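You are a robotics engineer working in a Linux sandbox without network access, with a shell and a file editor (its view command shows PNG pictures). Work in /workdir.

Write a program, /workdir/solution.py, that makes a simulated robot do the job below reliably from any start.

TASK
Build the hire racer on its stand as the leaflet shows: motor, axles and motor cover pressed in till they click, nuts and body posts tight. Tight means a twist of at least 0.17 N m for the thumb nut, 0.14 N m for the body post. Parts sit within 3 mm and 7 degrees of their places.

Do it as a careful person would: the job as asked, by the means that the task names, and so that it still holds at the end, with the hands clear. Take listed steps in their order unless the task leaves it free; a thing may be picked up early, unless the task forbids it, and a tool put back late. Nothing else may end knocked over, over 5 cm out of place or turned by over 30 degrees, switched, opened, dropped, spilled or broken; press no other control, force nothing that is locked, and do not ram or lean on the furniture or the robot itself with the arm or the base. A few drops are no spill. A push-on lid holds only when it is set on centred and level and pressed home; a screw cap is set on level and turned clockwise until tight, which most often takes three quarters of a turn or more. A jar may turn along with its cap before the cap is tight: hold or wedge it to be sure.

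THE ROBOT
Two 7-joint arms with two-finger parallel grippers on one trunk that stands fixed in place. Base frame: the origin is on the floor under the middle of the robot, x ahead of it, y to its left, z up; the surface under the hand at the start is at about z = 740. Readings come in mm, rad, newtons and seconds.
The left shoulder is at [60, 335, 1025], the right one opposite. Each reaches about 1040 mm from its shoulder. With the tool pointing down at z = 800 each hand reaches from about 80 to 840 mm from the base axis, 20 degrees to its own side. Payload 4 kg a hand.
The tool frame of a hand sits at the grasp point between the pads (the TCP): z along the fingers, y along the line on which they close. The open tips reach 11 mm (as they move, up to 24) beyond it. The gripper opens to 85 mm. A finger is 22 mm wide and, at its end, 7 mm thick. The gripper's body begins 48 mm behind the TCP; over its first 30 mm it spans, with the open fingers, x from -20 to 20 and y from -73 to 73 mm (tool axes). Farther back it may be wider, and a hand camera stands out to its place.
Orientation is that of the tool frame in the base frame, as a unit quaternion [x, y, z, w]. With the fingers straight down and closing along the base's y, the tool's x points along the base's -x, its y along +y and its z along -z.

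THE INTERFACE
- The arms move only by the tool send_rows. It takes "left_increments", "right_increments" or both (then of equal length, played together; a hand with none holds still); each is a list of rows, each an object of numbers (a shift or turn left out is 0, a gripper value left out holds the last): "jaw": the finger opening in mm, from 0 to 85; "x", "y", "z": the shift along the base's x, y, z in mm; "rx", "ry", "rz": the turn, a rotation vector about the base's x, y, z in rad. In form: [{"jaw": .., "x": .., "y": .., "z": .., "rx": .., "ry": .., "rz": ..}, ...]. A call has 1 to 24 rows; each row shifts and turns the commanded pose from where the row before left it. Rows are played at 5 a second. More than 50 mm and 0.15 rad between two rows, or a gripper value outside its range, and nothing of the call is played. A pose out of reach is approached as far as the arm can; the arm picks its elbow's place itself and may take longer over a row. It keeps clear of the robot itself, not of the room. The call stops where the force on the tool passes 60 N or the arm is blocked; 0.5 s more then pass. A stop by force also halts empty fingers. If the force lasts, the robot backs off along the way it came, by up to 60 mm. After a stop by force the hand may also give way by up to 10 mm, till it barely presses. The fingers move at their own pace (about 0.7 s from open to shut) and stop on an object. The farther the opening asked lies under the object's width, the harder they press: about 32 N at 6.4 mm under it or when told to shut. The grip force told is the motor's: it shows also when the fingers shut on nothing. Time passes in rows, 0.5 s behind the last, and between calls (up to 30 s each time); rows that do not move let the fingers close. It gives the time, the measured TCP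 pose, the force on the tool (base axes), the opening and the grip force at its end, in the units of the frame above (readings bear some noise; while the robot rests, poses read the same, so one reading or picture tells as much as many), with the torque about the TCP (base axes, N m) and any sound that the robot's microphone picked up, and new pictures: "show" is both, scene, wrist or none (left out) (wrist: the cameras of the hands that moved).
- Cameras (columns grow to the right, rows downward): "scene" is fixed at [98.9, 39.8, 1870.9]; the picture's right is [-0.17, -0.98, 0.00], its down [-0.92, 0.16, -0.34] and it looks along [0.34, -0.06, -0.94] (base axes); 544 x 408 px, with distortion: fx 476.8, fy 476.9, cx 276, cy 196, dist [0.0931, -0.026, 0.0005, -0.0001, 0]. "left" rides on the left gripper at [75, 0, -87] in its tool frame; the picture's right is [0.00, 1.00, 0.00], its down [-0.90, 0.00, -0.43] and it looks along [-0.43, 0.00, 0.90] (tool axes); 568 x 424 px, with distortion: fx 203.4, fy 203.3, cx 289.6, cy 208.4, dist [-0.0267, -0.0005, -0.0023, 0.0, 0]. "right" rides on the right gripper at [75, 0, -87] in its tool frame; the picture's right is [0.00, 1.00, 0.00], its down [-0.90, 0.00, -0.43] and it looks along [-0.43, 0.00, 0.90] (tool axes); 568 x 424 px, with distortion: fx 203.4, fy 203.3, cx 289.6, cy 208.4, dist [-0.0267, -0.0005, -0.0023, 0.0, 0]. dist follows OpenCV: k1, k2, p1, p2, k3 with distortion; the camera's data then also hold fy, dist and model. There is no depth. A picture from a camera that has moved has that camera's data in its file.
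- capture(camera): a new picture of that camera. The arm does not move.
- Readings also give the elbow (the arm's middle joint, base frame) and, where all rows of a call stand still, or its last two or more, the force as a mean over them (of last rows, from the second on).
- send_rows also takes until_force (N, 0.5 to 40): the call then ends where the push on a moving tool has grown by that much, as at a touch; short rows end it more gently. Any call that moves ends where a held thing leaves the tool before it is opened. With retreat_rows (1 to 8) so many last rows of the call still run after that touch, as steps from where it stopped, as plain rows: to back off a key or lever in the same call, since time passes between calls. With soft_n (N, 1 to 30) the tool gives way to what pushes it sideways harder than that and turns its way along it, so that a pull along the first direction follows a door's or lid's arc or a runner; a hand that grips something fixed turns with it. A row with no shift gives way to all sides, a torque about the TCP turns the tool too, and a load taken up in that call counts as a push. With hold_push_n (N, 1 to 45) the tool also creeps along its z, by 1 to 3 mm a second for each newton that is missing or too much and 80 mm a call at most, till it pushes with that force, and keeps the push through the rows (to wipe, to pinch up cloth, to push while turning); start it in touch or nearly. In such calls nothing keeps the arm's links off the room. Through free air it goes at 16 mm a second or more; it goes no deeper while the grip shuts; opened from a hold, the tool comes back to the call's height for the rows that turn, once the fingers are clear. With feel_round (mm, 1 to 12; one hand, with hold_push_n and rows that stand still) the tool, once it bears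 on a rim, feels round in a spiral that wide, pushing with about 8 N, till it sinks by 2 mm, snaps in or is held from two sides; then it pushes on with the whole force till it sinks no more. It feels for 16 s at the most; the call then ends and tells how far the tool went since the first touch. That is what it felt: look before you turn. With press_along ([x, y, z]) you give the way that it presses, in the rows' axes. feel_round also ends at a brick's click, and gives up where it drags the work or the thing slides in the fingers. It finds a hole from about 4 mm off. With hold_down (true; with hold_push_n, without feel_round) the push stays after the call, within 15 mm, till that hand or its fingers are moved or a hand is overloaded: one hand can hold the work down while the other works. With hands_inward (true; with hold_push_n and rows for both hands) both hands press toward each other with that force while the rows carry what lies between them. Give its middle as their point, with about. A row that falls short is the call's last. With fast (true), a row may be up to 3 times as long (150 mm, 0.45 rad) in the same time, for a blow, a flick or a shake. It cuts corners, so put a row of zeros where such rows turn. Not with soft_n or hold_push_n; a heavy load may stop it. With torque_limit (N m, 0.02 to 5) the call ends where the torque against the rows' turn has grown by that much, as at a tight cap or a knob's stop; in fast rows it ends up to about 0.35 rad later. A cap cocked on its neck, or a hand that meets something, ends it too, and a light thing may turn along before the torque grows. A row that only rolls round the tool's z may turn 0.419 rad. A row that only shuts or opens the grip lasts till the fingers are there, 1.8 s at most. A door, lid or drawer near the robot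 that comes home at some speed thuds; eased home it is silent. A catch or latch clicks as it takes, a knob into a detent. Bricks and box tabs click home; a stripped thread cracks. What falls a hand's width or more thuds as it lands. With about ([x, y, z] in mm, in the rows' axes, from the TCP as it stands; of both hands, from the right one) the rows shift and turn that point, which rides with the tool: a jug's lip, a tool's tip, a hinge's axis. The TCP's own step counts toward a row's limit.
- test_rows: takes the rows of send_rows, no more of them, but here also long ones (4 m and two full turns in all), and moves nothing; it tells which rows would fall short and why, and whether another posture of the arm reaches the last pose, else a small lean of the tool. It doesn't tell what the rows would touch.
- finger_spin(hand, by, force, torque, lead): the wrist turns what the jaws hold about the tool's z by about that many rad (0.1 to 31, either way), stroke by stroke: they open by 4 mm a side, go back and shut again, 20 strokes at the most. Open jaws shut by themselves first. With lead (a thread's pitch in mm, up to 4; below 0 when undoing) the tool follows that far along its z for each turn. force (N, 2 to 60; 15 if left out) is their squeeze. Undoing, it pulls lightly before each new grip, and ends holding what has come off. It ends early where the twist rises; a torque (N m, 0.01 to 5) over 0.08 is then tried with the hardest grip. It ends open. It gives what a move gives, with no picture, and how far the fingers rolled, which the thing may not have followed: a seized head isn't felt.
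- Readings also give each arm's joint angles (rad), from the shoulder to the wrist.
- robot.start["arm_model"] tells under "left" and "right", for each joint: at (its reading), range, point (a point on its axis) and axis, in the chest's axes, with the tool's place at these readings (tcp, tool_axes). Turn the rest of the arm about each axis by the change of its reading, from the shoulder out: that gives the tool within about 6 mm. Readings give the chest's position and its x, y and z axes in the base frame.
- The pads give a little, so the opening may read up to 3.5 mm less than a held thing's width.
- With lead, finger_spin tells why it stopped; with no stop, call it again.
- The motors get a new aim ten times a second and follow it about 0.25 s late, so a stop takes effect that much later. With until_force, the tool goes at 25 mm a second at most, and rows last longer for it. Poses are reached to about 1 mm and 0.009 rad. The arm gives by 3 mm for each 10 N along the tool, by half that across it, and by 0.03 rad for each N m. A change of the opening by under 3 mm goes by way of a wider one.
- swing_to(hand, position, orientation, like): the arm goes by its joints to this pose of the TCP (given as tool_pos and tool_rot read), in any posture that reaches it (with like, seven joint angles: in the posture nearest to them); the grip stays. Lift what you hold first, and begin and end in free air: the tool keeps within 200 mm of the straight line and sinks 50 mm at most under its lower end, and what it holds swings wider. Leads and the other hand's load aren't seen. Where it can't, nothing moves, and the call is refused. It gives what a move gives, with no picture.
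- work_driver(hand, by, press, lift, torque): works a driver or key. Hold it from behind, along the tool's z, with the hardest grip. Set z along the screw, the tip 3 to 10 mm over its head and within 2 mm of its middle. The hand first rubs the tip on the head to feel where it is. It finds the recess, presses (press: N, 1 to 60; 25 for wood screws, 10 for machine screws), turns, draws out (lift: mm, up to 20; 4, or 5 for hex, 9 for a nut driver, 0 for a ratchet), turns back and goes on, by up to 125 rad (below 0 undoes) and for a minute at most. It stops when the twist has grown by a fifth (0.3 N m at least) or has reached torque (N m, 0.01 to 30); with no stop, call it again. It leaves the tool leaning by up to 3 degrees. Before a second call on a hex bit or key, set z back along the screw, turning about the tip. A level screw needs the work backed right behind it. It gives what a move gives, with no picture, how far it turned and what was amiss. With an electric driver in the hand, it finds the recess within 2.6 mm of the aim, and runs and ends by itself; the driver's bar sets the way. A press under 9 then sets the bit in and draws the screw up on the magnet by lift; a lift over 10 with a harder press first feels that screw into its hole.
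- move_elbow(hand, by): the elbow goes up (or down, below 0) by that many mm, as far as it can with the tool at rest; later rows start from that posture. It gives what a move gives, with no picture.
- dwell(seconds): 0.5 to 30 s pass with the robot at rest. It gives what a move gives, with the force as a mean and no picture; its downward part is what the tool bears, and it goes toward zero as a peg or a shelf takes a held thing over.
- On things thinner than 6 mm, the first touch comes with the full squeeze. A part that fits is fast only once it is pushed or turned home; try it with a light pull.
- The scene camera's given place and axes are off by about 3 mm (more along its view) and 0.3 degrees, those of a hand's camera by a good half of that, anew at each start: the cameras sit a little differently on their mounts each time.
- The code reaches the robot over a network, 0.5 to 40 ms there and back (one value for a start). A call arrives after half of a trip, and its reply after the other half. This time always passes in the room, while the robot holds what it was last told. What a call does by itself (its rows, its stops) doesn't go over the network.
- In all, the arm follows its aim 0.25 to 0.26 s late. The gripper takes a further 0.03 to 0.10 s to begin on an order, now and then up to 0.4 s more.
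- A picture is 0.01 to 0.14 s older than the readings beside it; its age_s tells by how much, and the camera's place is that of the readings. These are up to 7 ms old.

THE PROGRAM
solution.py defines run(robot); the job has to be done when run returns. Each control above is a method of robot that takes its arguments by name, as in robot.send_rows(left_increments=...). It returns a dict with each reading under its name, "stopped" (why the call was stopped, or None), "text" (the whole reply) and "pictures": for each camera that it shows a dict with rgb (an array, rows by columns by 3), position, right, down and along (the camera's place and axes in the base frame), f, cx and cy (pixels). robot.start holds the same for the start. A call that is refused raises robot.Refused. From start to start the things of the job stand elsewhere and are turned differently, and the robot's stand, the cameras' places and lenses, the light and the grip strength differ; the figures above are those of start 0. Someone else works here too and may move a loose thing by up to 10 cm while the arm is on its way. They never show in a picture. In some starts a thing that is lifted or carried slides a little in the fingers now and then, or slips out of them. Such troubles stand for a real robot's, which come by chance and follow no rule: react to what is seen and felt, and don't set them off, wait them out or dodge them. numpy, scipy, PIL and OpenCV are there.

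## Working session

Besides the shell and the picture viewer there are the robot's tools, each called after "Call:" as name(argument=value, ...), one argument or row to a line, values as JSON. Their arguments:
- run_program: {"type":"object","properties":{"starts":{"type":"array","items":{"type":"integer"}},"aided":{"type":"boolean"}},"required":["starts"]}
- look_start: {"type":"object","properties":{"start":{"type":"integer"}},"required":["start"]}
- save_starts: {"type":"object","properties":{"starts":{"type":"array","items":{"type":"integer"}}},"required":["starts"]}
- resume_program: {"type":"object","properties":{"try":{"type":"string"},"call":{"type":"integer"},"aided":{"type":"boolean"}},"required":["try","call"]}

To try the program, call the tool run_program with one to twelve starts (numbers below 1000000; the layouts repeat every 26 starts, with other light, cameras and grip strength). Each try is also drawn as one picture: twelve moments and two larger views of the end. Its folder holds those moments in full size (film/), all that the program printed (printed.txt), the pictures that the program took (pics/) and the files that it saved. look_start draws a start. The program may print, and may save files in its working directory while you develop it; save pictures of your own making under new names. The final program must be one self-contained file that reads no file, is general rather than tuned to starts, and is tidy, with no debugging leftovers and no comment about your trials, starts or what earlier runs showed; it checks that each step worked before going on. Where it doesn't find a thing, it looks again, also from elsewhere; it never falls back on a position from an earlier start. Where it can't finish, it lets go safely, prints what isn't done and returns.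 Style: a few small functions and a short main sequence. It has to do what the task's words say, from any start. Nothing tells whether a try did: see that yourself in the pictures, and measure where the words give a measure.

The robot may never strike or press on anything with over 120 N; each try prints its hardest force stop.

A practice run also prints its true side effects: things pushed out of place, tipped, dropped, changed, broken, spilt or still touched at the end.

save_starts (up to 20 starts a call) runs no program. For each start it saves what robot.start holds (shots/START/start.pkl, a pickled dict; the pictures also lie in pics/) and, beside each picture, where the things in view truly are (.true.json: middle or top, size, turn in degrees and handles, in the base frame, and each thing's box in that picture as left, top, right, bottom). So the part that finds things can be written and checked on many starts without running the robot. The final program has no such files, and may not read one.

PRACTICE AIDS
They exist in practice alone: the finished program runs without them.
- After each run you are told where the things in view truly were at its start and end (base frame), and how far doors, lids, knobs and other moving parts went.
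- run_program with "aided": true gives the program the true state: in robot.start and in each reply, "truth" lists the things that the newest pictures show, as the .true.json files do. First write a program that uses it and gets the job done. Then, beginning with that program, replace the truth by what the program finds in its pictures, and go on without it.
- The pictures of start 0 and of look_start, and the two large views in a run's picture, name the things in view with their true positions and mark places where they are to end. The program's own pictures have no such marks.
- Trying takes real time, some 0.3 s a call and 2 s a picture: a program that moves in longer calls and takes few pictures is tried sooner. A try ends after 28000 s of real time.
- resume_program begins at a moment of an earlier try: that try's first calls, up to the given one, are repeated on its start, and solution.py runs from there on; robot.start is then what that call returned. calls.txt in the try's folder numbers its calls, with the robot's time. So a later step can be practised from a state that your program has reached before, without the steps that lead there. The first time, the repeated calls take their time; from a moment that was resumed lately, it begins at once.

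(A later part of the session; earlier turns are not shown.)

```bash
cd /workdir; cat src/10_geometry.py src/20_vision.py src/dbg.py src/dbg_run.py exp2.py build.sh show.py
```

```text
import copy
import functools
import itertools
from collections import namedtuple

import cv2
import numpy as np
from scipy.ndimage import maximum_filter1d
from scipy.optimize import least_squares
from scipy.spatial.transform import Rotation

TABLE = 740.0
EX, EY, UP = np.eye(3)
ROUND, HALF, WHOLE = np.pi / 12, np.pi, 2 * np.pi


# ---------------------------------------------------------------- poses (4 x 4, mm)

def unit(v):
    v = np.asarray(v, float)
    return v / np.linalg.norm(v, axis=-1, keepdims=True)


def pose(position=(0, 0, 0), turn=(0, 0, 0)):
    """A pose from a position and a rotation vector or matrix."""
    out = np.eye(4)
    turn = np.asarray(turn, float)
    out[:3, :3] = turn if turn.ndim == 2 else Rotation.from_rotvec(turn).as_matrix()
    out[:3, 3] = position
    return out


def level(x, y, z, yaw=0.0):
    return pose((x, y, z), UP * yaw)


def shifted(at, by):
    return pose(by) @ at


def spun(at, angle):
    """The pose turned about the upright through its origin."""
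    return pose(at[:3, 3], level(0, 0, 0, angle)[:3, :3] @ at[:3, :3])


def apply(at, points):
    return np.asarray(points, float) @ at[:3, :3].T + at[:3, 3]


def inverse(at):
    return pose(-at[:3, :3].T @ at[:3, 3], at[:3, :3].T)


def gap(a, b):
    """The shift and the turn, in base axes, that lead from pose a to pose b."""
    return b[:3, 3] - a[:3, 3], Rotation.from_matrix(b[:3, :3] @ a[:3, :3].T).as_rotvec()


def apart(a, b):
    """How far two poses are apart in mm, with 0.01 rad taken for 1 mm."""
    shift, turn = gap(a, b)
    return max(np.linalg.norm(shift), 100 * np.linalg.norm(turn))


def towards(a, b, share):
    shift, turn = gap(a, b)
    return pose(a[:3, 3] + shift * share, pose(turn=turn * share)[:3, :3] @ a[:3, :3])


def yaw_of(at):
    return np.arctan2(at[1, 0] - at[0, 1], at[0, 0] + at[1, 1])


def wrap(angle, period=2 * np.pi):
    return (angle + period / 2) % period - period / 2


# ---------------------------------------------------------------- shapes

class Solid:
    """A convex body between two rings of corners; colour is relative to the table's."""

    def __init__(self, low, high, colour):
        self.low, self.high, self.colour = low, high, np.array(colour, float)
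        n = len(low)
        i = np.arange(n)
        j = (i + 1) % n
        axis = np.cross(low[1] - low[0], low[2] - low[1])
        normals = unit(np.vstack([np.cross(low[j] - low, high - low), axis, axis]))
        on_face = np.vstack([low, low[0], high[0]])
        corners = np.vstack([low, high])
        self.middle = corners.mean(0)
        self.radius = np.linalg.norm(corners - self.middle, axis=1).max()
        self.corners = corners
        self.normals = normals * np.sign(((on_face - self.middle) * normals).sum(1))[:, None]
        self.offsets = (self.normals * on_face).sum(1)
        self.ends = np.stack([np.vstack([low, low, high]), np.vstack([high, low[j], high[j]])], 1)
        self.faces = self.normals[np.c_[np.r_[i, i, i], np.r_[(i - 1) % n, [n] * n, [n + 1] * n]]]

    def moved(self, at):
        return Solid(apply(at, self.low), apply(at, self.high), self.colour)


def prism(outline, z0, z1, colour):
    outline = np.array(outline, float)
    return Solid(*(np.c_[outline, np.full(len(outline), z)] for z in (z0, z1)), colour)


def block(x, y, dx, dy, z0, z1, colour):
    return prism((x, y) + np.array([(-dx, -dy), (dx, -dy), (dx, dy), (-dx, dy)]) / 2, z0, z1, colour)


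def rod(x, y, diameter, z0, z1, colour):
    angles = np.linspace(0, 2 * np.pi, 24 if diameter > 15 else 12, endpoint=False)
    radius = diameter / 2 * (1 + angles[1] ** 2 / 12)
    return prism((x, y) + radius * np.c_[np.cos(angles), np.sin(angles)], z0, z1, colour)


def roller(diameter, y0, y1, colour):
    """A cylinder round the y axis."""
    return rod(0, 0, diameter, y0, y1, colour).moved(pose(turn=-EX * np.pi / 2))


class Shape:
    """A rigid set of solids, with points spread along their edges; marks are where a picture shows those points."""

    def __init__(self, solids, spacing=1.5):
        self.solids = solids
        ends = np.vstack([s.ends for s in solids])
        counts = np.maximum(1, np.round(np.linalg.norm(ends[:, 1] - ends[:, 0], axis=1) / spacing)).astype(int)
        edge = np.repeat(np.arange(len(ends)), counts)
        start, end = ends[edge, 0], ends[edge, 1]
        self.points = self.marks = start + (end - start) * np.concatenate([(np.arange(n) + 0.5) / n for n in counts])[:, None]
        self.tangents = unit(end - start)
        self.faces = np.vstack([s.faces for s in solids])[edge]
        self.corners = np.vstack([s.corners for s in solids])
        self.low, self.high = self.corners.min(0), self.corners.max(0)
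        self.middle, self.radius = (self.low + self.high) / 2, np.linalg.norm(self.high - self.low) / 2
        self.normals, self.offsets = np.vstack([s.normals for s in solids]), np.concatenate([s.offsets for s in solids])
        self.firsts = np.cumsum([0] + [len(s.offsets) for s in solids[:-1]])
        self.probes = np.vstack([self.corners, self.points[::max(1, int(4 / spacing))]])

    def distance(self, points, most):
        """About how near the nearest of the points comes (below zero: inside), up to most."""
        points = points[((points > self.low - max(most, 0)) & (points < self.high + max(most, 0))).all(1)]
        if not len(points):
            return most
        return min(most, np.maximum.reduceat(points @ self.normals.T - self.offsets, self.firsts, axis=1).min())


def clearance(bodies, scene, most=15.0):
    """The least gap between two lists of (shape, pose), up to most."""
    for (a, at_a), (b, at_b) in itertools.product(bodies, scene):
        between = inverse(at_b) @ at_a
        corners = apply(between, a.corners)
        if (corners.min(0) < b.high + max(most, 0)).all() and (corners.max(0) > b.low - max(most, 0)).all():
            most = a.distance(apply(inverse(between), b.probes), b.distance(apply(between, a.probes), most))
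    return most


def lowest(bodies):
    return min(apply(at, shape.corners)[:, 2].min() for shape, at in bodies)


def moved(at, bodies):
    return [(shape, at @ place) for shape, place in bodies]


def cast(scene, origin, rays):
    """Follow unit rays into a list of (shape, pose): distance, shaded colour and index of what each meets."""
    distance = np.full(len(rays), np.inf)
    colour = np.ones((len(rays), 3))
    met = np.full(len(rays), -1)
    for index, (shape, at) in enumerate(scene):
        start, local = apply(inverse(at), origin), rays @ at[:3, :3]
        to = shape.middle - start
        for solid in shape.solids if (to @ to - (local @ to) ** 2 < shape.radius ** 2).any() else ():
            to = solid.middle - start
            near = np.flatnonzero(to @ to - (local @ to) ** 2 < solid.radius ** 2)
            if not len(near):
                continue
            slope = local[near] @ solid.normals.T
            t = (solid.offsets - solid.normals @ start) / np.where(slope == 0, 1e-12, slope)
            entries = np.where(slope < 0, t, -np.inf)
            entry, leave = entries.max(1), np.where(slope >= 0, t, np.inf).min(1)
            hit = (entry < leave) & (entry > 0) & (entry < distance[near])
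            upward = solid.normals[entries[hit].argmax(1)] @ at[2, :3]
            near = near[hit]
            distance[near], met[near] = entry[hit], index
            colour[near] = solid.colour * (0.75 + 0.25 * upward)[:, None]
    return distance, colour, met


# ---------------------------------------------------------------- pictures

MOUNT = pose((75, 0, -87), np.array([(0, 1, 0), (-0.9026, 0, -0.4305), (-0.4305, 0, 0.9026)]).T)


def tone(colour):
    """Brightness and two colour differences, on a log scale."""
    return np.float32(np.log(np.asarray(colour) + 0.1) @ np.array([(1 / 3,) * 3, (0.707, 0, -0.707), (-0.408, 0.816, -0.408)]).T)


def likeness(tones, colour):
    """From 0 to 1, with more allowance for shade than for glare."""
    wanted = tone(colour)
    off = tones - wanted
    spread = 0.04 + 0.3 * float(np.hypot(*wanted[1:]))
    return np.exp(-0.5 * (np.maximum(off[..., 0] / 0.3, off[..., 0] / -0.45) ** 2 + (off[..., 1:] ** 2).sum(-1) / spread ** 2))


class View:
    """A picture with its camera's pose; cover lists the (shape, pose) of the fingers in it."""

    def __init__(self, picture, tool, mount, cover):
        rgb = np.asarray(picture["rgb"], np.float32)
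        white = np.median(rgb[rgb.sum(2) >= np.percentile(rgb.sum(2), 80)], 0)
        self.rgb, self.tones = rgb * (white.mean() / white), tone(rgb / white)
        self.tool, self.at, self.cover = tool, tool @ mount, cover
        self.lens = np.array([(picture["f"], 0, picture["cx"]), (0, picture["fy"], picture["cy"]), (0, 0, 1)])
        self.dist = np.array(picture["dist"], float)

    def covered(self, scene):
        """Which pixels show these (shape, pose)."""
        height, width = self.rgb.shape[:2]
        pixels = np.stack(np.meshgrid(np.arange(0.5, width, 2), np.arange(0.5, height, 2)), -1)
        met = cast(scene, self.at[:3, 3], self.rays(pixels))[2].reshape(pixels.shape[:2])
        return cv2.dilate(cv2.resize(np.uint8(met >= 0), (width, height)), np.ones((3, 3))) > 0

    def project(self, points, at=None):
        local = apply(inverse(self.at if at is None else at), points)
        x, y = np.clip(local[:, :2] / np.maximum(local[:, 2:], 1e-3), -2.2, 2.2).T
        k1, k2, p1, p2 = self.dist[:4]
        r2 = x * x + y * y
        radial = 1 + k1 * r2 + k2 * r2 * r2
        bent = np.c_[x * radial + 2 * p1 * x * y + p2 * (r2 + 2 * x * x),
                     y * radial + 2 * p2 * x * y + p1 * (r2 + 2 * y * y)]
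        return bent * np.diag(self.lens)[:2] + self.lens[:2, 2]

    def rays(self, pixels):
        flat = cv2.undistortPoints(np.asarray(pixels, float).reshape(-1, 1, 2), self.lens, self.dist)[:, 0]
        return unit(np.c_[flat, np.ones(len(flat))]) @ self.at[:3, :3].T

    def holds(self, pixels, margin=2):
        height, width = self.rgb.shape[:2]
        return ((pixels > margin) & (pixels < (width - 1 - margin, height - 1 - margin))).all(-1)

    def sample(self, pixels):
        pixels = pixels.astype(np.float32)
        return cv2.remap(self.rgb, pixels[..., 0], pixels[..., 1], cv2.INTER_CUBIC, borderMode=cv2.BORDER_REPLICATE)


# ---------------------------------------------------------------- fitting shapes to edges

def telling_step(a, b):
    """The direction in colour that tells b from a. Where their hues differ, shade on the greyer one is left out."""
    grey = unit(np.where((a.std(1) / a.mean(1) < b.std(1) / b.mean(1))[:, None], a, b))
    shade = ((b - a) * grey).sum(1, keepdims=True) * grey
    hue = np.linalg.norm(b - a - shade, axis=1, keepdims=True)
    return unit(b - a - shade * np.clip((hue - 0.08) / 0.1, 0, 0.85))


def visible_edges(view, shape, at, others):
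    """The shape's edge points that show: indices, pixels, normals, and the colour step across each."""
    eye = view.at[:3, 3]
    facing = ((apply(inverse(at), eye) - shape.points)[:, None] * shape.faces).sum(2) > 0
    sharp = (shape.faces[:, 0] * shape.faces[:, 1]).sum(1) < 0.7
    index = np.flatnonzero(((facing[:, 0] != facing[:, 1]) | (facing.all(1) & sharp)) & np.isfinite(shape.marks[:, 0]))
    index = index[view.holds(view.project(apply(at, shape.points[index])), 4)]
    if not len(index):
        return index, np.zeros((0, 2)), np.zeros((0, 2)), np.zeros((0, 3))
    points = apply(at, shape.points[index])
    pixels = view.project(points)
    along = view.project(points + 0.2 * shape.tangents[index] @ at[:3, :3].T) - pixels
    normals = unit(along[:, ::-1] * (1, -1) + 1e-9)
    rays = view.rays(np.concatenate([pixels + side * normals for side in (-1.8, -0.3, 0.3, 1.8)]))
    distance, colour, met = cast([(shape, at), *others, *view.cover], eye, rays)
    distance, colour, met = distance.reshape(4, -1), colour.reshape(4, -1, 3), met.reshape(4, -1)
    range_ = np.linalg.norm(points - eye, axis=1)
    size = np.linalg.norm(colour[2] - colour[1], axis=1)
    plain = np.maximum(np.linalg.norm(colour[0] - colour[1], axis=1), np.linalg.norm(colour[3] - colour[2], axis=1))
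    keep = ((distance[1:3].min(0) > range_ - 2.5) & (met[1:3] == 0).any(0) & (size > 0.08) & (plain < 0.5 * size)
            & (np.linalg.norm(along, axis=1) * range_ > 12) & (met <= len(others)).all(0))
    return index[keep], view.project(apply(at, shape.marks[index[keep]])), normals[keep], telling_step(*colour[1:3, keep])


def match_edges(view, shape, at, others, reach):
    """Seek each visible edge point across its edge: indices, pixels found, normals and strengths (0 to 1)."""
    index, pixels, normals, step = visible_edges(view, shape, at, others)
    if not len(index):
        return index, pixels, normals, np.zeros(0)
    offsets = np.arange(-reach - 1.5, reach + 1.51, 0.5)
    line = pixels[:, None] + offsets[:, None] * normals[:, None]
    along = normals[:, None, ::-1] * (1, -1)
    profile = sum(view.sample(line + side * along) for side in (-1, 0, 1)) / 3
    light = np.maximum(profile, 0) ** 2.2
    contrast, slope = (((p[:, 4:] - p[:, :-4]) * step[:, None]).sum(2) for p in (profile, light))
    contrast, offsets = contrast / (profile.max((1, 2))[:, None] + 25), offsets[2:-2]
    peak = (slope[:, 1:-1] >= slope[:, :-2]) & (slope[:, 1:-1] > slope[:, 2:])
    best = (contrast[:, 1:-1] * peak * np.exp(-0.5 * (offsets[1:-1] / reach) ** 2)).argmax(1) + 1
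    row = np.arange(len(index))
    before, top, after = (slope[row, best + k] for k in (-1, 0, 1))
    found = offsets[best] + 0.25 * np.clip((after - before) / np.maximum(2 * top - before - after, 1e-6), -2, 2)
    strength = np.clip((contrast[row, best] - 0.03) / 0.12, 0, 1) * peak[row, best - 1]
    return index, pixels + found[:, None] * normals, normals, strength


def solve(residuals, so_far, scale):
    """The robust least-squares step for a nearly linear problem whose unknowns have unit priors."""
    step, prior = np.zeros(len(so_far)), np.eye(len(so_far))
    start = residuals(step)
    slopes = np.array([(residuals(axis * 1e-3) - start) / 1e-3 for axis in prior]).T
    for width in scale * np.array([3, 2, 1.4, 1, 1, 1]):
        weighted = slopes / (1 + ((start + slopes @ step) / width) ** 2)[:, None]
        step = -np.linalg.solve(weighted.T @ slopes + prior, weighted.T @ start + so_far)
    return step


def fit(views, shape, at, slack, others=(), reaches=(5, 3, 2, 1.5), pivot=np.eye(4), mount_slack=(0,) * 6):
    """Move a shape till its edges lie on the pictures'; return its pose and the share of edges borne out.

    slack is how far it may go along and round the axes of pivot, mount_slack the same for the views' camera.
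    """
    slack = np.r_[slack, mount_slack]
    free = np.flatnonzero(slack)
    so_far, share = np.zeros(len(free)), 0.0

    def changes(step):
        twist = np.zeros(12)
        twist[free] = step * slack[free]
        return pivot @ pose(twist[:3], twist[3:6]) @ inverse(pivot), pose(twist[6:9], twist[9:])

    for reach in reaches:
        matches = [match_edges(view, shape, at, others, reach) for view in views]
        strength = np.concatenate([np.zeros(0)] + [match[3] for match in matches])
        if (strength > 0.3).sum() < 8:
            return at, 0.0

        def residuals(step):
            move, adjust = changes(step)
            return np.concatenate([
                ((view.project(apply(at @ move, shape.marks[index]), view.at @ adjust) - pixels) * normals).sum(1)
                for view, (index, pixels, normals, _) in zip(views, matches)]) * strength

        step = solve(residuals, so_far, reach / 5)
        share = np.mean((strength > 0.3) & (np.abs(residuals(step)) < 0.9 * strength))
        move, adjust = changes(step)
        at, so_far = at @ move, so_far + step
        for view in views:
            view.at = view.at @ adjust
    return at, share


def as_seen(view, shape, at, others):
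    """A copy of the shape with its marks where this picture shows its edges."""
    index, pixels, _, strength = match_edges(view, shape, at, others, 2.5)
    index, pixels, eye = index[strength > 0.3], pixels[strength > 0.3], view.at[:3, 3]
    seen = copy.copy(shape)
    seen.marks = np.full_like(shape.points, np.nan)
    if len(index):
        range_ = np.linalg.norm(apply(at, shape.points[index]) - eye, axis=1, keepdims=True)
        seen.marks[index] = apply(inverse(at), eye + view.rays(pixels) * range_)
    return seen


# ---- development only
import pickle, time, traceback, os, builtins
LOG = open("log.txt", "w")
def log(*a): builtins.print(*a, file=LOG, flush=True)
def fmt(a): return "[" + " ".join(f"{v:.1f}" for v in np.r_[a[:3, 3], np.degrees(Rotation.from_matrix(a[:3, :3]).as_rotvec())]) + "]"
def tfmt(a): return "[" + " ".join(f"{v:.1f}" for v in np.r_[a[:3, 3], np.degrees(yaw_of(a @ DOWN)), np.degrees(np.arccos(min(1, -a[2, 2])))]) + "]"
NAMES = {id(p.shape): p.name for p in KIT + (RACK, JIG)}; NAMES[id(CHASSIS)] = "chassis"
SHOTS, G = [], dict(call=0, t=0, truth=[], quiet=0, bench=None, tag="")
SKIP = ("_tool_pos", "_tool_rot", "_contact_force", "_moment", "_gripper_", "_joint angles", "_elbow", "chest ", "t: ", "joints allow", "_mean force", "truth")

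class Spy:
    def __init__(self, robot):
        self.robot, self.start, self.Refused = robot, robot.start, robot.Refused
    def __getattr__(self, name):
        def call(**k):
            G["call"] += 1
            r = getattr(self.robot, name)(**k)
            G["t"] = r.get("t", G["t"])
            if r.get("truth"): G["truth"] = r["truth"]
            if name != "capture":
                s = k.get("hand") or ("left" if "left_increments" in k else "right")
                rows = k.get(s + "_increments", [])
                opts = {a: b for a, b in k.items() if "increments" not in a and a not in ("hand", "like", "orientation", "press_along")}
                extra = " | ".join(l for l in r["text"].split("\n") if not any(x in l[:24] for x in SKIP)).split("; the commanded pose now")[0]
                at = pose(r[s + "_tool_pos"], Rotation.from_quat(r[s + "_tool_rot"]).as_matrix())
                total = [round(sum(row.get(a, 0) for row in rows), 1 if len(a) == 1 else 2) for a in ("x", "y", "z", "rz")]
                jaw = [row["jaw"] for row in rows if "jaw" in row]
                log(f"    . {G['call']} t={G['t']:.0f} {s[0]} {name if not rows else str(len(rows)) + 'r'} {total} {jaw or ''} {opts or ''} -> {tfmt(at)} F={r[s+'_contact_force']} M={r[s+'_moment']} w={r[s+'_gripper_width']} g={r[s+'_gripper_force']} q7={r[s+'_joint angles'][6]:.2f} {extra[:300]}".replace(", ", " "))
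            return r
        return call

_look = Hand.look
def _look2(self):
    v = _look(self)
    SHOTS.append(dict(call=G["call"], at=v.at.copy(), tool=v.tool, lens=v.lens, dist=v.dist, width=self.width, side=self.side, t=G["t"], tag=G["tag"], truth=G["truth"],
                      held=self.hold and (self.hold.thing.part.name, self.hold.at.copy()), car=G["bench"] and G["bench"].car))
    log(f"    look {len(SHOTS) - 1} call {G['call']}")
    return v
Hand.look = _look2

TRUE = {"battery": ("short battery", 0), "servo": ("steering servo", 180), "speed controller": ("speed controller", 0), "receiver": ("radio receiver", 0),
        "transponder": ("lap transponder", 0), "battery brace": ("battery brace", 90), "bumper": ("foam bumper", -90), "aerial": ("aerial tube", 0),
        "motor": ("electric motor", 180), "rear axle": ("rear axle", 180), "front axle": ("front axle", 0), "motor cover": ("motor cover", 0),
        "thumb nut": ("thumb nut", 0), "body post": ("body post", 0)}
def err(part, at):
    T = G["truth"]; T = T.get("things", []) if isinstance(T, dict) else T
    T = [t for t in T if t["name"] == TRUE[part.name][0]]
    if not T: return "truth:none"
    c = apply(at, part.shape.middle)
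    t = min(T, key=lambda t: np.linalg.norm(c - t["centre"]))
    yaw = np.degrees(wrap(yaw_of(at) - np.radians(t["yaw"] + TRUE[part.name][1]), part.period)) if part.period > 1 else 0
    return f"err={np.round(c - t['centre'], 1).tolist()} yaw {yaw:.1f} truetilt {t['tilt']}".replace(", ", " ")

def hook(name, after=None, quiet=False, before=None):
    f = globals()[name]
    def g(*a, **k):
        state = before(*a, **k) if before else None
        G["quiet"] += quiet; t0 = time.process_time()
        try: r = f(*a, **k)
        finally: G["quiet"] -= quiet
        if after:
            text = after(r, state, *a, **k)
            if text: log(f"  {name} ({time.process_time() - t0:.1f}s): {text}")
        return r
    globals()[name] = g

def plain(bench):
    return dict(car=bench.car, leaflet=bench.leaflet, table=bench.table.solids[0].low, strangers=[x.solids[0].low for x, _ in bench.strangers],
                fixed=[at for _, at in bench.fixed], built=[(NAMES[id(s)], at) for s, at in bench.built], hand=bench.hands.index(bench.hand),
                things=[(t.part.name, t.at, t.sure) for t in bench.things], mounts=[h.mount for h in bench.hands], ats=[h.at for h in bench.hands], call=G["call"])
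def restore(bench, d):
    parts = {p.name: p for p in KIT}
    bench.car, bench.leaflet = d["car"], d["leaflet"]
    bench.table = Shape([prism(d["table"][:, :2], TABLE - 1, TABLE, BARE)], 100)
    bench.strangers = [(Shape([prism(o[:, :2], TABLE, TABLE + 80, GREY)], 4.0), np.eye(4)) for o in d["strangers"]]
    bench.fixed = list(zip((STAND, RACK.shape), d["fixed"])); bench.built = [(parts[n].shape, at) for n, at in d["built"]]
    bench.hand = bench.hands[d["hand"]]; bench.things = []
    for n, at, sure in d["things"]:
        t = Thing(parts[n]); t.at, t.sure = at, sure; bench.things.append(t)
    for h, m in zip(bench.hands, d["mounts"]): h.mount = m

RESUME = None
STOP_AT = None
TORQUE_TEST = True
class Stop(Exception): pass
STATES = {}
def dump(): pickle.dump(dict(shots=SHOTS, states=STATES), open("shots.pkl", "wb"))
def gfmt(g): return g and f"{g.hand.side} tool {tfmt(g.tool)} wrist {g.hand.wrist(g.tool):.1f} w {g.width} open {g.opening} end {fmt(g.end)}"
hook("fit", lambda r, s, views, shape, at, *a, **k: not G["quiet"] and f"{NAMES.get(id(shape), 'seen')} share {r[1]:.2f} moved {fmt(inverse(at) @ r[0])}")
hook("take_stock", lambda r, s, b, w: f"car {fmt(b.car)} leaflet {fmt(b.leaflet)} rack {fmt(b.fixed[1][1])} strangers {[x.middle[:2].round().tolist() for x, _ in b.strangers]}\n    "
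     + "\n    ".join(f"{t.part.name} {t.sure and fmt(t.at)}" for t in b.things), True)
hook("calibrate", lambda r, s, b, h, e: f"{h.side} mount {fmt(inverse(MOUNT) @ h.mount)} car {fmt(b.car)}")
hook("seek", lambda r, s, b, t: f"{t.part.name} {fmt(t.at)} {err(t.part, t.at)}", True)
hook("confirm", lambda r, s, b, g: f"{r} {g.thing.part.name} {fmt(g.thing.at)} {err(g.thing.part, g.thing.at)}")
hook("pick_up", lambda r, s, b, g: f"width {g.hand.width} marks {np.isfinite(g.hand.hold.seen.marks[:, 0]).sum()}", before=lambda b, g: log("  GRASP", gfmt(g)))
hook("follow_slide", lambda r, s, hold, view, o: f"moved {fmt(inverse(s) @ hold.at)} {err(hold.thing.part, view.tool @ hold.at)}", before=lambda hold, *a: hold.at)
hook("follow_car", lambda r, s, b, *a: fmt(b.car))
hook("check_seated", lambda r, s, b, h, part, tool, seat, *a: f"{r and np.round(np.r_[r[0], np.degrees(r[1])], 1).tolist()} seat {err(part, b.car @ seat)}")
hook("height_over", lambda r, s, *a: f"{r:.1f}")
hook("plan_aside", lambda r, s, *a: gfmt(r))
hook("recover", before=lambda b: log("  RECOVER", b.hand.hold and b.hand.hold.thing.part.name))
_init = Trouble.__init__
def _trouble(self, text):
    _init(self, text); log(f"TROUBLE t={G['t']:.0f} call {G['call']}: {text}")
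Trouble.__init__ = _trouble
def _step(bench, action, part, place, *more):
    k = len(STATES) + (RESUME[1] if RESUME else 0)
    STATES[k] = plain(bench); G["tag"] = f"{k} {part.name}"; dump()
    if k == STOP_AT: raise Stop
    log(f"STEP {k} {action.__name__} {part.name} t={G['t']:.0f} call {G['call']} cpu {time.process_time():.0f}")
hook("persist", before=_step)
_persist, COUNT = persist, itertools.count()
def persist(*a):
    if not RESUME or next(COUNT) >= RESUME[1]: _persist(*a)
_ready = get_ready
def get_ready(bench):
    G["bench"] = bench
    if not RESUME: return _ready(bench)
    d = pickle.load(open(f"/workdir/runs/{RESUME[0]}/shots.pkl", "rb"))["states"][RESUME[1]]
    restore(bench, d); G["call"] = d["call"]
def torque_test(bench):
    for part, place, t in ((NUT, NEAR_NUT, .18), (NUT, FAR_NUT, .18), (POST, NEAR_POST, .15), (POST, FAR_POST, .15)):
        hand = min(bench.hands, key=lambda hand: hand.strain(wound_back(bench, hand, part, place)) + (hand is not bench.hand))
        start = wound_back(bench, hand, part, place)
        reach_in(bench, hand, hand.upright(start[:3, 3], 0), part.pinches[0][1] + 12)
        hand.jaw(0); a = yaw_of(hand.at @ DOWN)
        stopped = hand.turn(.5, .02, torque_limit=t)
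        log(f"TORQUE {part.name} {place} turned {wrap(a - yaw_of(hand.at @ DOWN)):.2f} {stopped}")
        let_go(bench, hand)
    bench.travel(bench.hand, bench.hand.home)
_run = run
def run(robot):
    try:
        _run(Spy(robot))
        if TORQUE_TEST and not G["bench"].things: torque_test(G["bench"])
    except Stop: pass
    except Exception:
        log("CRASH " + traceback.format_exc()); print(traceback.format_exc()[-600:])
    log(f"END t={G['t']:.0f} call {G['call']} cpu {time.process_time():.0f}"); dump()

def spiral(radius=3.0, pitch=1.0, step=0.6):
    angles = np.sqrt(4 * np.pi * np.arange(0, np.pi * radius ** 2 / pitch, step) / pitch)
    return pitch * angles[:, None] / WHOLE * np.c_[np.cos(angles), np.sin(angles)]

def run(robot):
    robot = Spy(robot); bench = G["bench"] = Bench(robot)
    get_ready(bench)
    x = round(bench.car[0, 3] / 50) * 50, round(bench.car[1, 3] / 50) * 50
    part = PICK[x]; place = next(s[2] for s in STEPS if s[1] is part)
    hand, seat = fetch(bench, part, place)
    hold, shape = hand.hold, part.shape
    entry = next((height for height in range(50, 0, -1) if clearance([(shape, bench.car @ shifted(seat, UP * height))], bench.racer(), 3) < 3), 0)
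    def aim(height, probe=(0, 0)): return bench.car @ shifted(seat, (*probe, height)) @ inverse(hold.at)
    def where(): return fmt(inverse(bench.car @ pose(place)) @ hand.at @ hold.at)
    offs = [(0, 1.8), (0, -1.8), (1.3, 1.3), (-1.3, -1.3), (-1.8, 0)]
    trials = [("own", o, f) for o, f in zip(offs, (3, 3, 2, 2, 4))] + [("feel", o, 8) for o in offs]
    try:
      for kind, probe, force in trials:
        bench.travel(hand, aim(entry + 18))
        view = hand.look(); was = hold.at
        follow_slide(hold, view, bench.scene())
        follow_car(bench, view, [(shape, view.tool @ hold.at)] + [body for body in bench.scene() if body[0] is not CHASSIS])
        log(f"TRIAL {part.name} {kind} {probe} {force} slid {fmt(inverse(was) @ hold.at)} {err(part, view.tool @ hold.at)} car {fmt(bench.car)}")
        for height in (entry + 5, entry + 1): hand.go(aim(height, probe), 10)
        hand.go(aim(entry - 9, probe), 1.5, until_force=3)
        h0 = height_over(bench, hand, seat); log(f"  touch {where()}")
        if h0 > entry - 7.5:
            if kind == "own":
                D = np.diff(spiral(), axis=0)
                for k in range(0, len(D), 6):
                    hand.send([{"x": float(a), "y": float(b)} for a, b in D[k:k + 6]], hold_push_n=force, press_along=[0, 0, -1])
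                    log(f"  at {where()}")
                    if height_over(bench, hand, seat) < h0 - 3: break
            else:
                hand.send([STILL] * 3, hold_push_n=force, feel_round=3, press_along=[0, 0, -1]); log(f"  at {where()}")
        if any("snap" in s for s in hand.sounds): log("SNAPPED"); break
        hand.go(shifted(hand.at, UP * (entry + 18 - height_over(bench, hand, seat))), 5)
    except Exception: log(traceback.format_exc())
    dump_ = pickle.dump(dict(shots=SHOTS, states={}), open("shots.pkl", "wb"))
PICK = {(450, 0): CONTROLLER, (600, -50): MOTOR, (500, 0): AERIAL, (400, -50): REAR_AXLE}
#!/bin/bash
# build.sh exp.py : experiment;  build.sh dev : main with logging;  build.sh : final
cd /workdir
if [ -z "$1" ]; then cat src/[0-9]*.py > solution.py
elif [ "$1" = dev ]; then cat src/[0-9]*.py src/dbg.py src/dbg_run.py > solution.py
else cat src/[0-9]*.py src/dbg.py $1 > solution.py; fi
python3 -c "import ast;ast.parse(open('solution.py').read())" && python3 solution.py; date
# show.py run call... : pictures with held part / chassis overlay
from dev import *
D=shots('runs/'+sys.argv[1]); ims=[]; over=os.environ.get('O','1')=='1'; box=eval(os.environ.get('B','(84,20,484,330)')); z=float(os.environ.get('Z',1.6))
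for c in map(int,sys.argv[2:]):
    s=min(D['shots'],key=lambda s:abs(s['call']-c)); v=mk(s)
    scene=([(SHAPES[s['held'][0]],v.tool@s['held'][1])] if s['held'] else [])+[(CHASSIS,s['car'])]
    im=overlay(v,scene,z,box) if over else bright(cv2.resize(v.rgb[box[1]:box[3],box[0]:box[2]].clip(0,255).astype(np.uint8),None,fx=z,fy=z,interpolation=cv2.INTER_CUBIC))
    im=np.ascontiguousarray(im); cv2.putText(im,str(s['call']),(5,20),0,.7,(255,255,0),2); ims.append(im)
n=int(os.environ.get('C',3)); ims+=[ims[0]*0]*(-len(ims)%n) if len(ims)>n else []
cv2.imwrite('v/a.png',np.vstack([np.hstack(ims[i:i+n]) for i in range(0,len(ims),n)])[...,::-1])
```

```bash
cd /workdir; O=0 B="(134,0,434,330)" Z=2 python3 show.py 019_start73 68 74; cat dev.py | head -60
```

```text
import glob,sys,pickle,time,types,os
for f in sorted(glob.glob('/workdir/src/[0-9]*.py')): exec(compile(open(f).read(),f,'exec'))
from mont import montage,save,bright
def overlay(view,scene,zoom=4,box=None,pad=12,others=[]):
    P=[]
    for k,(sh,at) in enumerate(scene):
        o=scene[:k]+scene[k+1:]+others
        i,px,n,st=visible_edges(view,sh,at,o); P.append(px)
    P=np.vstack(P)
    if box is None:
        if not len(P): return np.zeros((10,10,3),np.uint8)
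        box=(*np.maximum(P.min(0)-pad,0).astype(int),*(P.max(0)+pad).astype(int))
    im=view.rgb[box[1]:box[3],box[0]:box[2]].astype(np.uint8)
    if zoom>20: zoom=zoom/max(im.shape[:2])
    im=bright(cv2.resize(im,None,fx=zoom,fy=zoom,interpolation=cv2.INTER_CUBIC))
    for q in (P-box[:2]+.5)*zoom-.5: cv2.circle(im,tuple(np.round(q*16).astype(int).tolist()),12,(0,255,0),-1,cv2.LINE_AA,4)
    return im
def mk(s,d=None):
    L=s['lens']; rgb=s['rgb'] if 'rgb' in s else cv2.imread(s['file'])[...,::-1]
    v=View(dict(rgb=rgb,f=L[0,0],fy=L[1,1],cx=L[0,2],cy=L[1,2],dist=s['dist']),s['tool'],inverse(s['tool'])@s['at'],[(gripper(round(s['width'])),s['tool'])])
    v.side=s['side']; v.t=s['t']; v.tag=s['tag']; v.width=s['width']; v.s=s; return v
def shots(d):
    D=pickle.load(open(d+'/shots.pkl','rb'))
    F=sorted(glob.glob(d+'/pics/*.png'),key=lambda f:int(os.path.basename(f).split('_')[0]))
    F=[f for f in F if 'scene' not in f and not os.path.basename(f).startswith('000_')]
    for s,f in zip(D['shots'],F): s['file']=f
    return D
def loadrun(d,pick=None):
    D=shots(d)
    return [mk(s,d) for k,s in enumerate(D['shots']) if pick is None or k in pick],D
class Fake:
    Refused=KeyError
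    def __init__(self,s): self.start=pickle.load(open(f'/workdir/shots/{s}/start.pkl','rb'))
def fmt(a): return np.round(np.r_[a[:3, 3], np.degrees(Rotation.from_matrix(a[:3, :3]).as_rotvec())], 1).tolist()
PARTS={p.name:p for p in KIT}; SHAPES={p.name:p.shape for p in KIT}
np.set_printoptions(precision=2,suppress=True,linewidth=160)
```

View /workdir/v/a.png

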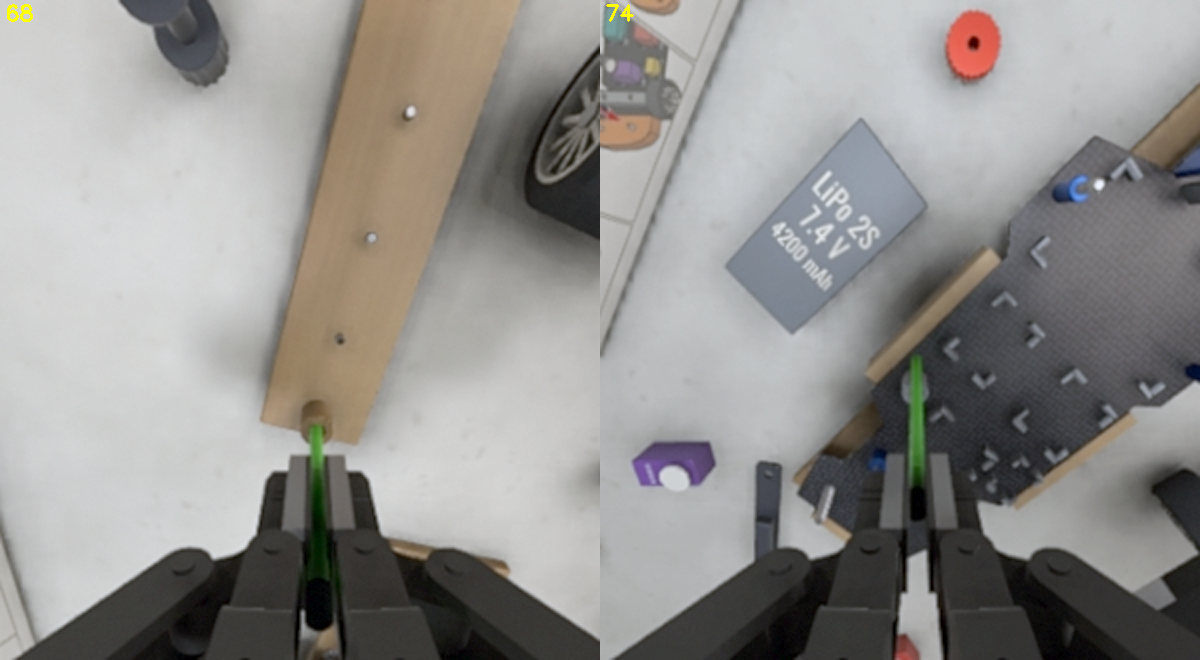

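```bash
cd /workdir; cat tr.sh; for r in 64 91; do echo == $r; grep -A400 -m1 TRIAL runs/019_start$r/log.txt | grep -E "TRIAL|touch|  at |feel_round|SNAP" | sed -E 's/w=.*q7=[-0-9.]+//' | cut -c1-260 | head -70; done
```

```text
awk '/^TRIAL/{f=1; sub(/ car .*/,""); sub(/err=.*truetilt/,"tt"); printf "\n%s ::", $0; next} !f{next} /^  touch/{printf " T%s", substr($0,9,length($0))} /hold_push/{match($0,/F=\[[^]]*\]/); F=substr($0,RSTART+3,RLENGTH-4); n=split(F,a," "); x=$0; sub(/.*q7=[^ ]* /,"",x); X=substr(x,1,110)} /^  at/{split(substr($0,7),b," "); printf " (%s %s %s F%d %s)", b[1],b[2],b[3],a[3],X} /TROUBLE|SNAPPED|Error/{printf "\n%s", $0}' runs/$1/log.txt; echo
== 64
TRIAL motor own (0, 1.8) 3 slid [0.0 0.0 0.0 0.0 0.0 0.0] err=[-1.1 0.2 -0.2] yaw -0.1 truetilt 11 car [619.7 -50.3 740.0 0.0 0.0 90.1]
  touch [1.4 2.3 37.8 -0.0 -0.1 -0.3]
  at [0.4 0.8 35.9 0.1 -0.0 -0.3]
  at [0.7 2.8 28.7 -0.0 -0.0 -0.3]
TRIAL motor own (0, -1.8) 3 slid [0.0 0.0 0.0 0.0 0.0 0.0] err=[-0.8 0.1 0.4] yaw 0.4 truetilt 11 car [619.7 -50.5 740.0 0.0 0.0 89.5]
  touch [0.3 -1.9 37.4 -0.0 0.1 0.0]
  at [0.3 -2.1 37.1 -0.1 0.2 -0.1]
  at [0.6 -1.4 37.1 -0.4 0.1 -0.1]
  at [-0.6 -2.1 37.5 -0.0 0.1 0.2]
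  at [0.9 -3.6 37.2 -0.1 0.2 -0.1]
  at [2.6 1.4 34.3 0.1 0.2 0.2]
TRIAL motor own (1.3, 1.3) 2 slid [0.0 0.0 0.0 0.0 0.0 0.0] err=[-0.9 -0.3 0.4] yaw 0.5 truetilt 12 car [619.4 -50.0 740.0 0.0 0.0 89.6]
  touch [2.1 0.5 30.7 -0.0 0.1 -0.0]
TRIAL motor own (-1.3, -1.3) 2 slid [0.0 0.0 0.0 0.0 0.0 0.0] err=[-0.5 0.6 -0.1] yaw 0.5 truetilt 12 car [619.4 -49.7 740.0 0.0 0.0 89.6]
  touch [-1.0 -1.6 37.5 0.1 0.1 -0.0]
  at [-0.5 -3.3 37.3 -0.1 0.2 -0.0]
  at [-0.7 -0.4 37.1 -0.0 -0.0 0.1]
  at [-2.3 -2.9 38.2 0.1 0.1 0.1]
  at [-0.4 -3.7 37.1 -0.1 0.2 -0.1]
  at [0.1 -0.1 37.4 -0.0 0.1 -0.0]
  at [-4.3 0.2 33.0 0.1 0.1 -0.0]
TRIAL motor own (-1.8, 0) 4 slid [0.0 0.0 0.0 0.0 0.0 0.0] err=[-0.8 0.4 -0.4] yaw 0.6 truetilt 11 car [619.6 -50.4 740.0 0.0 0.0 89.6]
  touch [-1.8 -0.7 31.2 0.1 0.2 -0.0]
TRIAL motor feel (0, 1.8) 8 slid [0.0 0.0 0.0 0.0 0.0 0.0] err=[-0.4 0.5 0.3] yaw 0.6 truetilt 12 car [619.9 -50.4 740.0 0.0 0.0 89.8]
  touch [-0.3 2.3 37.9 -0.0 -0.0 0.2]
    . 127 t=209 r 3r [0 0 0.0 0]  {'hold_push_n': 8 'feel_round': 3} -> [609.8 -159.6 817.1 180.0 0.1] F=[-0.4 -0.4 0.3] M=[0.02 0.0 0.04]  the right tool went since the first touch: [1.6 0.7 -28.5] | stopped in row 3 (right hand): it sank and bears again or i
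  at [0.8 0.5 9.3 0.3 0.0 0.2]
TRIAL motor feel (0, -1.8) 8 slid [0.0 0.0 0.0 0.0 0.0 0.0] err=[-0.1 -0.1 0.3] yaw 0.1 truetilt 12 car [619.9 -50.1 740.0 0.0 0.0 89.8]
  touch [0.0 -2.0 37.0 -0.5 -0.2 -0.0]
    . 135 t=224 r 3r [0 0 0.0 0]  {'hold_push_n': 8 'feel_round': 3} -> [608.9 -161.3 816.9 179.9 0.5] F=[-0.6 -0.4 0.2] M=[0.05 0.03 0.04]  the right tool went since the first touch: [-3.5 -1.1 -27.5] | stopped in row 3 (right hand): it sank and bears again o
  at [-1.3 1.6 9.0 0.8 0.3 0.1]
TRIAL motor feel (1.3, 1.3) 8 slid [0.0 0.0 0.0 0.0 0.0 0.0] err=[-0.1 0.1 -0.3] yaw -0.1 truetilt 11 car [619.8 -50.5 740.0 0.0 0.0 89.7]
  touch [2.3 1.3 31.6 0.1 -0.1 0.0]
TRIAL motor feel (-1.3, -1.3) 8 slid [0.0 0.0 0.0 0.0 0.0 0.0] err=[-0.9 -0.1 0.1] yaw -0.1 truetilt 12 car [619.7 -50.3 740.0 0.0 0.0 89.7]
  touch [-0.6 -1.4 37.1 0.1 -0.0 -0.1]
    . 150 t=245 r 3r [0 0 0.0 0]  {'hold_push_n': 8 'feel_round': 3} -> [608.2 -165.5 828.1 179.5 2.2] F=[-0.1 -0.8 0.0] M=[0.02 -0.04 -0.04]  the right tool went since the first touch: [-2.8 -4.5 -16.5] | stopped in row 3 (right hand): it sank and bears again
  at [-5.2 1.2 20.6 -1.7 -0.1 -0.1]
TRIAL motor feel (-1.8, 0) 8 slid [-0.0 0.3 0.2 -1.3 0.0 0.0] err=[-0.5 -0.2 0.1] yaw 0.6 truetilt 11 car [619.8 -50.4 740.0 0.0 0.0 89.7]
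  touch [-2.1 -0.2 37.5 -0.0 0.1 -0.1]
    . 158 t=260 r 3r [0 0 0.0 0]  {'hold_push_n': 8 'feel_round': 3} -> [607.8 -163.2 825.8 -179.5 1.8] F=[0.2 0.4 -0.1] M=[0.03 0.03 -0.05]  the right tool went since the first touch: [-4.3 -0.9 -19.2] | stopped in row 3 (right hand): it sank and bears again 
  at [-2.7 2.3 18.4 -2.5 -0.4 0.7]
== 91
TRIAL speed controller own (0, 1.8) 3 slid [0.0 0.0 0.0 0.0 0.0 0.0] err=[0.3 -0.3 -0.4] yaw -0.1 truetilt 0 car [469.9 0.1 740.0 0.0 0.0 89.9]
  touch [-0.7 2.5 8.1 0.1 -0.2 -0.0]
  at [-1.3 2.0 8.0 0.2 -0.0 -0.0]
  at [0.6 3.3 8.1 0.1 -0.2 -0.0]
  at [-1.9 2.5 7.9 0.2 -0.2 -0.0]
  at [0.3 0.5 5.6 -0.1 -0.1 0.1]
  at [0.3 0.6 2.8 -0.4 0.0 0.3]
TRIAL speed controller own (0, -1.8) 3 slid [0.0 0.0 0.0 0.0 0.0 0.0] err=[0.5 -0.1 -0.3] yaw 0.7 truetilt 0 car [469.4 0.5 740.0 0.0 0.0 89.9]
  touch [0.8 -1.3 7.2 0.1 0.1 -0.2]
  at [0.4 -1.4 6.7 0.1 0.2 -0.3]
  at [0.3 -0.4 5.0 -0.2 0.3 -0.2]
  at [-0.9 -1.5 -0.1 0.1 0.2 -0.0]
TRIAL speed controller own (1.3, 1.3) 2 slid [0.0 0.0 0.0 0.0 0.0 0.0] err=[-0.1 0.3 -0.5] yaw 0.3 truetilt 1 car [470.3 0.1 740.0 0.0 0.0 89.9]
  touch [1.1 1.4 8.1 0.1 -0.0 -0.3]
  at [1.5 0.7 7.4 0.1 -0.0 -0.3]
  at [1.6 2.0 7.2 -0.1 0.1 -0.2]
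  at [-0.1 0.4 6.2 0.1 -0.1 -0.2]
  at [0.7 -0.4 2.6 -0.2 0.3 -0.2]
TRIAL speed controller own (-1.3, -1.3) 2 slid [0.0 0.0 0.0 0.0 0.0 0.0] err=[0.5 -0.3 -0.4] yaw 0.3 truetilt 0 car [469.7 0.6 740.0 0.0 0.0 89.6]
  touch [-2.7 -1.3 8.1 -0.1 -0.0 -0.1]
  at [-1.7 -1.3 6.9 -0.1 -0.1 -0.0]
  at [-1.7 0.1 3.0 -0.2 -0.1 0.1]
TRIAL speed controller own (-1.8, 0) 4 slid [0.0 0.0 0.0 0.0 0.0 0.0] err=[-0.2 0.4 0.1] yaw 0.5 truetilt 0 car [469.3 -0.2 740.0 0.0 0.0 89.7]
  touch [-0.8 -0.1 6.6 0.1 -0.1 0.3]
  at [-1.1 -0.6 6.9 -0.1 -0.1 0.3]
  at [-0.8 0.0 2.0 -0.3 -0.1 0.3]
TRIAL speed controller feel (0, 1.8) 8 slid [0.0 0.0 0.0 0.0 0.0 0.0] err=[0.7 -0.0 -0.2] yaw 0.6 truetilt 0 car [469.3 -0.2 740.0 0.0 0.0 89.9]
  touch [0.7 2.5 8.0 -0.1 0.1 -0.0]
    . 127 t=200 l 3r [0 0 0.0 0]  {'hold_push_n': 8 'feel_round': 3} -> [439.5 15.5 805.0 180.0 0.5] F=[0.1 0.8 0.6] M=[-0.02 0.0 -0.01]  the left tool went since the first touch: [1.8 0.0 -7.9] | stopped in row 3 (left hand): it sank and bears again or is hel
  at [-0.2 -0.1 0.0 -0.2 -0.1 0.1]
TRIAL speed controller feel (0, -1.8) 8 slid [0.0 0.0 0.0 0.0 0.0 0.0] err=[0.2 -0.4 -0.3] yaw 0.0 truetilt 0 car [469.2 0.1 740.0 0.0 0.0 89.8]
  touch [-0.9 -1.6 6.9 0.3 0.0 0.2]
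    . 136 t=210 l 3r [0 0 0.0 0]  {'hold_push_n': 8 'feel_round': 3} -> [441.3 15.2 805.1 179.9 0.2] F=[-0.5 -0.1 1.1] M=[0.03 0.01 0.0]  the left tool went since the first touch: [0.0 -0.1 -6.6] | stopped in row 3 (left hand): it sank and bears again or is he
  at [-1.1 -1.8 0.1 0.2 0.1 0.0]
TRIAL speed controller feel (1.3, 1.3) 8 slid [0.0 0.0 0.0 0.0 0.0 0.0] err=[-0.0 -0.1 -0.7] yaw -0.1 truetilt 0 car [470.2 -0.4 740.0 0.0 0.0 89.9]
  touch [2.1 0.4 7.7 0.2 -0.5 -0.0]
    . 144 t=220 l 3r [0 0 0.0 0]  {'hold_push_n': 8 'feel_round': 3} -> [439.8 16.9 804.9 179.9 0.4] F=[0.3 -0.4 -0.5] M=[-0.01 0.02 -0.01]  the left tool went since the first touch: [-0.3 -0.3 -7.8] | stopped in row 3 (left hand): it sank and bears again or i
  at [1.1 0.6 -0.1 -0.1 0.2 -0.0]
TRIAL speed controller feel (-1.3, -1.3) 8 slid [0.0 0.0 0.0 0.0 0.0 0.0] err=[-0.1 0.1 -0.0] yaw -0.1 truetilt 0 car [469.8 0.3 740.0 0.0 0.0 89.7]
  touch [-1.1 -1.4 7.4 0.1 -0.3 0.2]
    . 152 t=230 l 3r [0 0 0.0 0]  {'hold_push_n': 8 'feel_round': 3} -> [440.0 15.0 804.7 180.0 0.4] F=[0.2 0.3 1.0] M=[-0.01 0.01 0.03]  the left tool went since the first touch: [-1.8 0.4 -7.1] | stopped in row 3 (left hand): it sank and bears again or is he
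  at [-1.5 -0.0 -0.3 -0.1 0.1 0.3]
TRIAL speed controller feel (-1.8, 0) 8 slid [0.0 0.0 0.0 0.0 0.0 0.0] err=[0.8 -0.3 -0.3] yaw 0.5 truetilt 0 car [469.8 -0.3 740.0 0.0 0.0 90.0]
  touch [-0.9 -0.3 6.8 -0.1 -0.5 -0.0]
    . 161 t=248 l 3r [0 0 0.0 0]  {'hold_push_n': 8 'feel_round': 3} -> [438.8 15.1 805.3 -179.9 1.4] F=[0.0 1.2 1.1] M=[0.0 0.02 -0.02]  the left tool went since the first touch: [-1.8 0.2 0.3] | stopped in row 3 (left hand): it sank and bears again or is hel
  at [-0.7 0.6 0.3 -1.1 0.1 0.1]
```

```bash
cd /workdir; for r in 74; do echo == $r; grep -A400 -m1 TRIAL runs/019_start$r/log.txt | grep -E "TRIAL|touch|  at |feel_round|SNAP" | sed -E 's/w=.*q7=[-0-9.]+//' | cut -c1-260 | head -70; done
```

```text
== 74
TRIAL rear axle own (0, 1.8) 3 slid [0.0 0.0 0.0 0.0 0.0 0.0] err=[-0.1 0.6 -0.5] yaw -0.2 truetilt 9 car [419.9 -49.8 740.0 0.0 0.0 90.1]
  touch [1.1 1.3 18.4 -0.0 0.2 0.0]
TRIAL rear axle own (0, -1.8) 3 slid [0.0 0.0 0.0 0.0 0.0 0.0] err=[0.0 -0.5 0.1] yaw 0.1 truetilt 9 car [419.7 -49.5 740.0 0.0 0.0 90.0]
  touch [-0.1 -2.4 20.6 0.1 0.1 -0.3]
  at [-0.5 -3.2 20.5 0.2 0.1 -0.3]
  at [-0.0 -1.3 20.4 0.1 0.1 -0.3]
  at [-1.0 -1.4 20.4 0.3 -0.0 -0.3]
  at [-0.2 -4.3 20.6 0.1 0.2 -0.2]
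  at [-0.1 -0.8 20.6 -0.0 -0.2 -0.1]
  at [-1.8 0.1 18.7 -0.0 -0.2 -0.2]
  at [-1.8 -1.4 17.8 0.1 -0.2 0.0]
  at [-0.8 -3.0 16.8 0.2 -0.1 -0.1]
TRIAL rear axle own (1.3, 1.3) 2 slid [0.0 0.0 0.0 0.0 0.0 0.0] err=[0.1 0.3 -0.3] yaw -0.1 truetilt 9 car [420.5 -50.2 740.0 0.0 0.0 90.7]
  touch [2.0 1.1 22.9 -0.0 -0.2 0.2]
  at [1.5 0.2 18.5 -0.0 -0.1 0.1]
TRIAL rear axle own (-1.3, -1.3) 2 slid [0.0 0.0 0.0 0.0 0.0 0.0] err=[0.4 0.0 -0.5] yaw -0.3 truetilt 9 car [420.6 -49.5 740.0 0.0 0.0 90.7]
  touch [-1.5 -1.1 21.4 0.1 -0.1 -0.0]
  at [-1.5 -2.4 21.1 0.1 -0.1 -0.0]
  at [-0.8 0.2 20.5 -0.0 -0.2 -0.0]
  at [-1.1 -0.2 20.5 0.3 -0.0 -0.3]
  at [-0.7 -2.6 20.6 -0.0 0.3 -0.1]
  at [0.3 0.5 20.5 -0.0 0.2 -0.1]
  at [-0.6 1.3 20.4 0.2 -0.2 -0.5]
  at [-2.4 -0.5 22.3 0.4 -0.1 -0.5]
  at [-2.4 -3.8 22.2 0.1 0.1 -0.2]
TRIAL rear axle own (-1.8, 0) 4 slid [0.0 0.0 0.0 0.0 0.0 0.0] err=[-0.2 0.6 -0.0] yaw 0.4 truetilt 9 car [419.9 -50.1 740.0 0.0 0.0 89.7]
  touch [-1.9 0.6 19.5 -0.0 0.1 0.2]
TRIAL rear axle feel (0, 1.8) 8 slid [0.0 0.0 0.0 0.0 0.0 0.0] err=[0.1 0.0 -0.0] yaw 0.3 truetilt 9 car [419.7 -50.1 740.0 0.0 0.0 89.6]
  touch [-0.0 2.0 20.7 -0.0 0.1 -0.2]
    . 153 t=249 r 3r [0 0 0.0 0]  {'hold_push_n': 8 'feel_round': 3} -> [410.1 -196.7 826.6 178.5 3.1] F=[0.5 0.1 7.3] M=[0.02 -0.29 -0.08]  the right tool went since the first touch: [-6.4 0.4 -5.9]
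  at [0.5 7.4 14.6 -2.7 -0.4 -1.1]
TRIAL rear axle feel (0, -1.8) 8 slid [-0.0 -0.1 0.9 -5.7 -0.0 -0.1] err=[-0.3 0.4 -0.6] yaw 0.4 truetilt 9 car [419.8 -50.0 740.0 0.0 0.0 89.4]
  touch [-0.6 -2.1 20.8 -0.0 0.3 -0.1]
    . 163 t=265 r 3r [0 0 0.0 0]  {'hold_push_n': 8 'feel_round': 3} -> [419.1 -197.4 810.7 179.2 4.6] F=[-0.1 0.6 1.1] M=[0.07 0.05 -0.03]  the right tool went since the first touch: [-2.7 -0.2 -20.7] | heard: snap | stopped in row 3 (right hand): it sank and
  at [-0.5 0.3 -0.4 -0.7 0.1 -0.3]
SNAPPED
```

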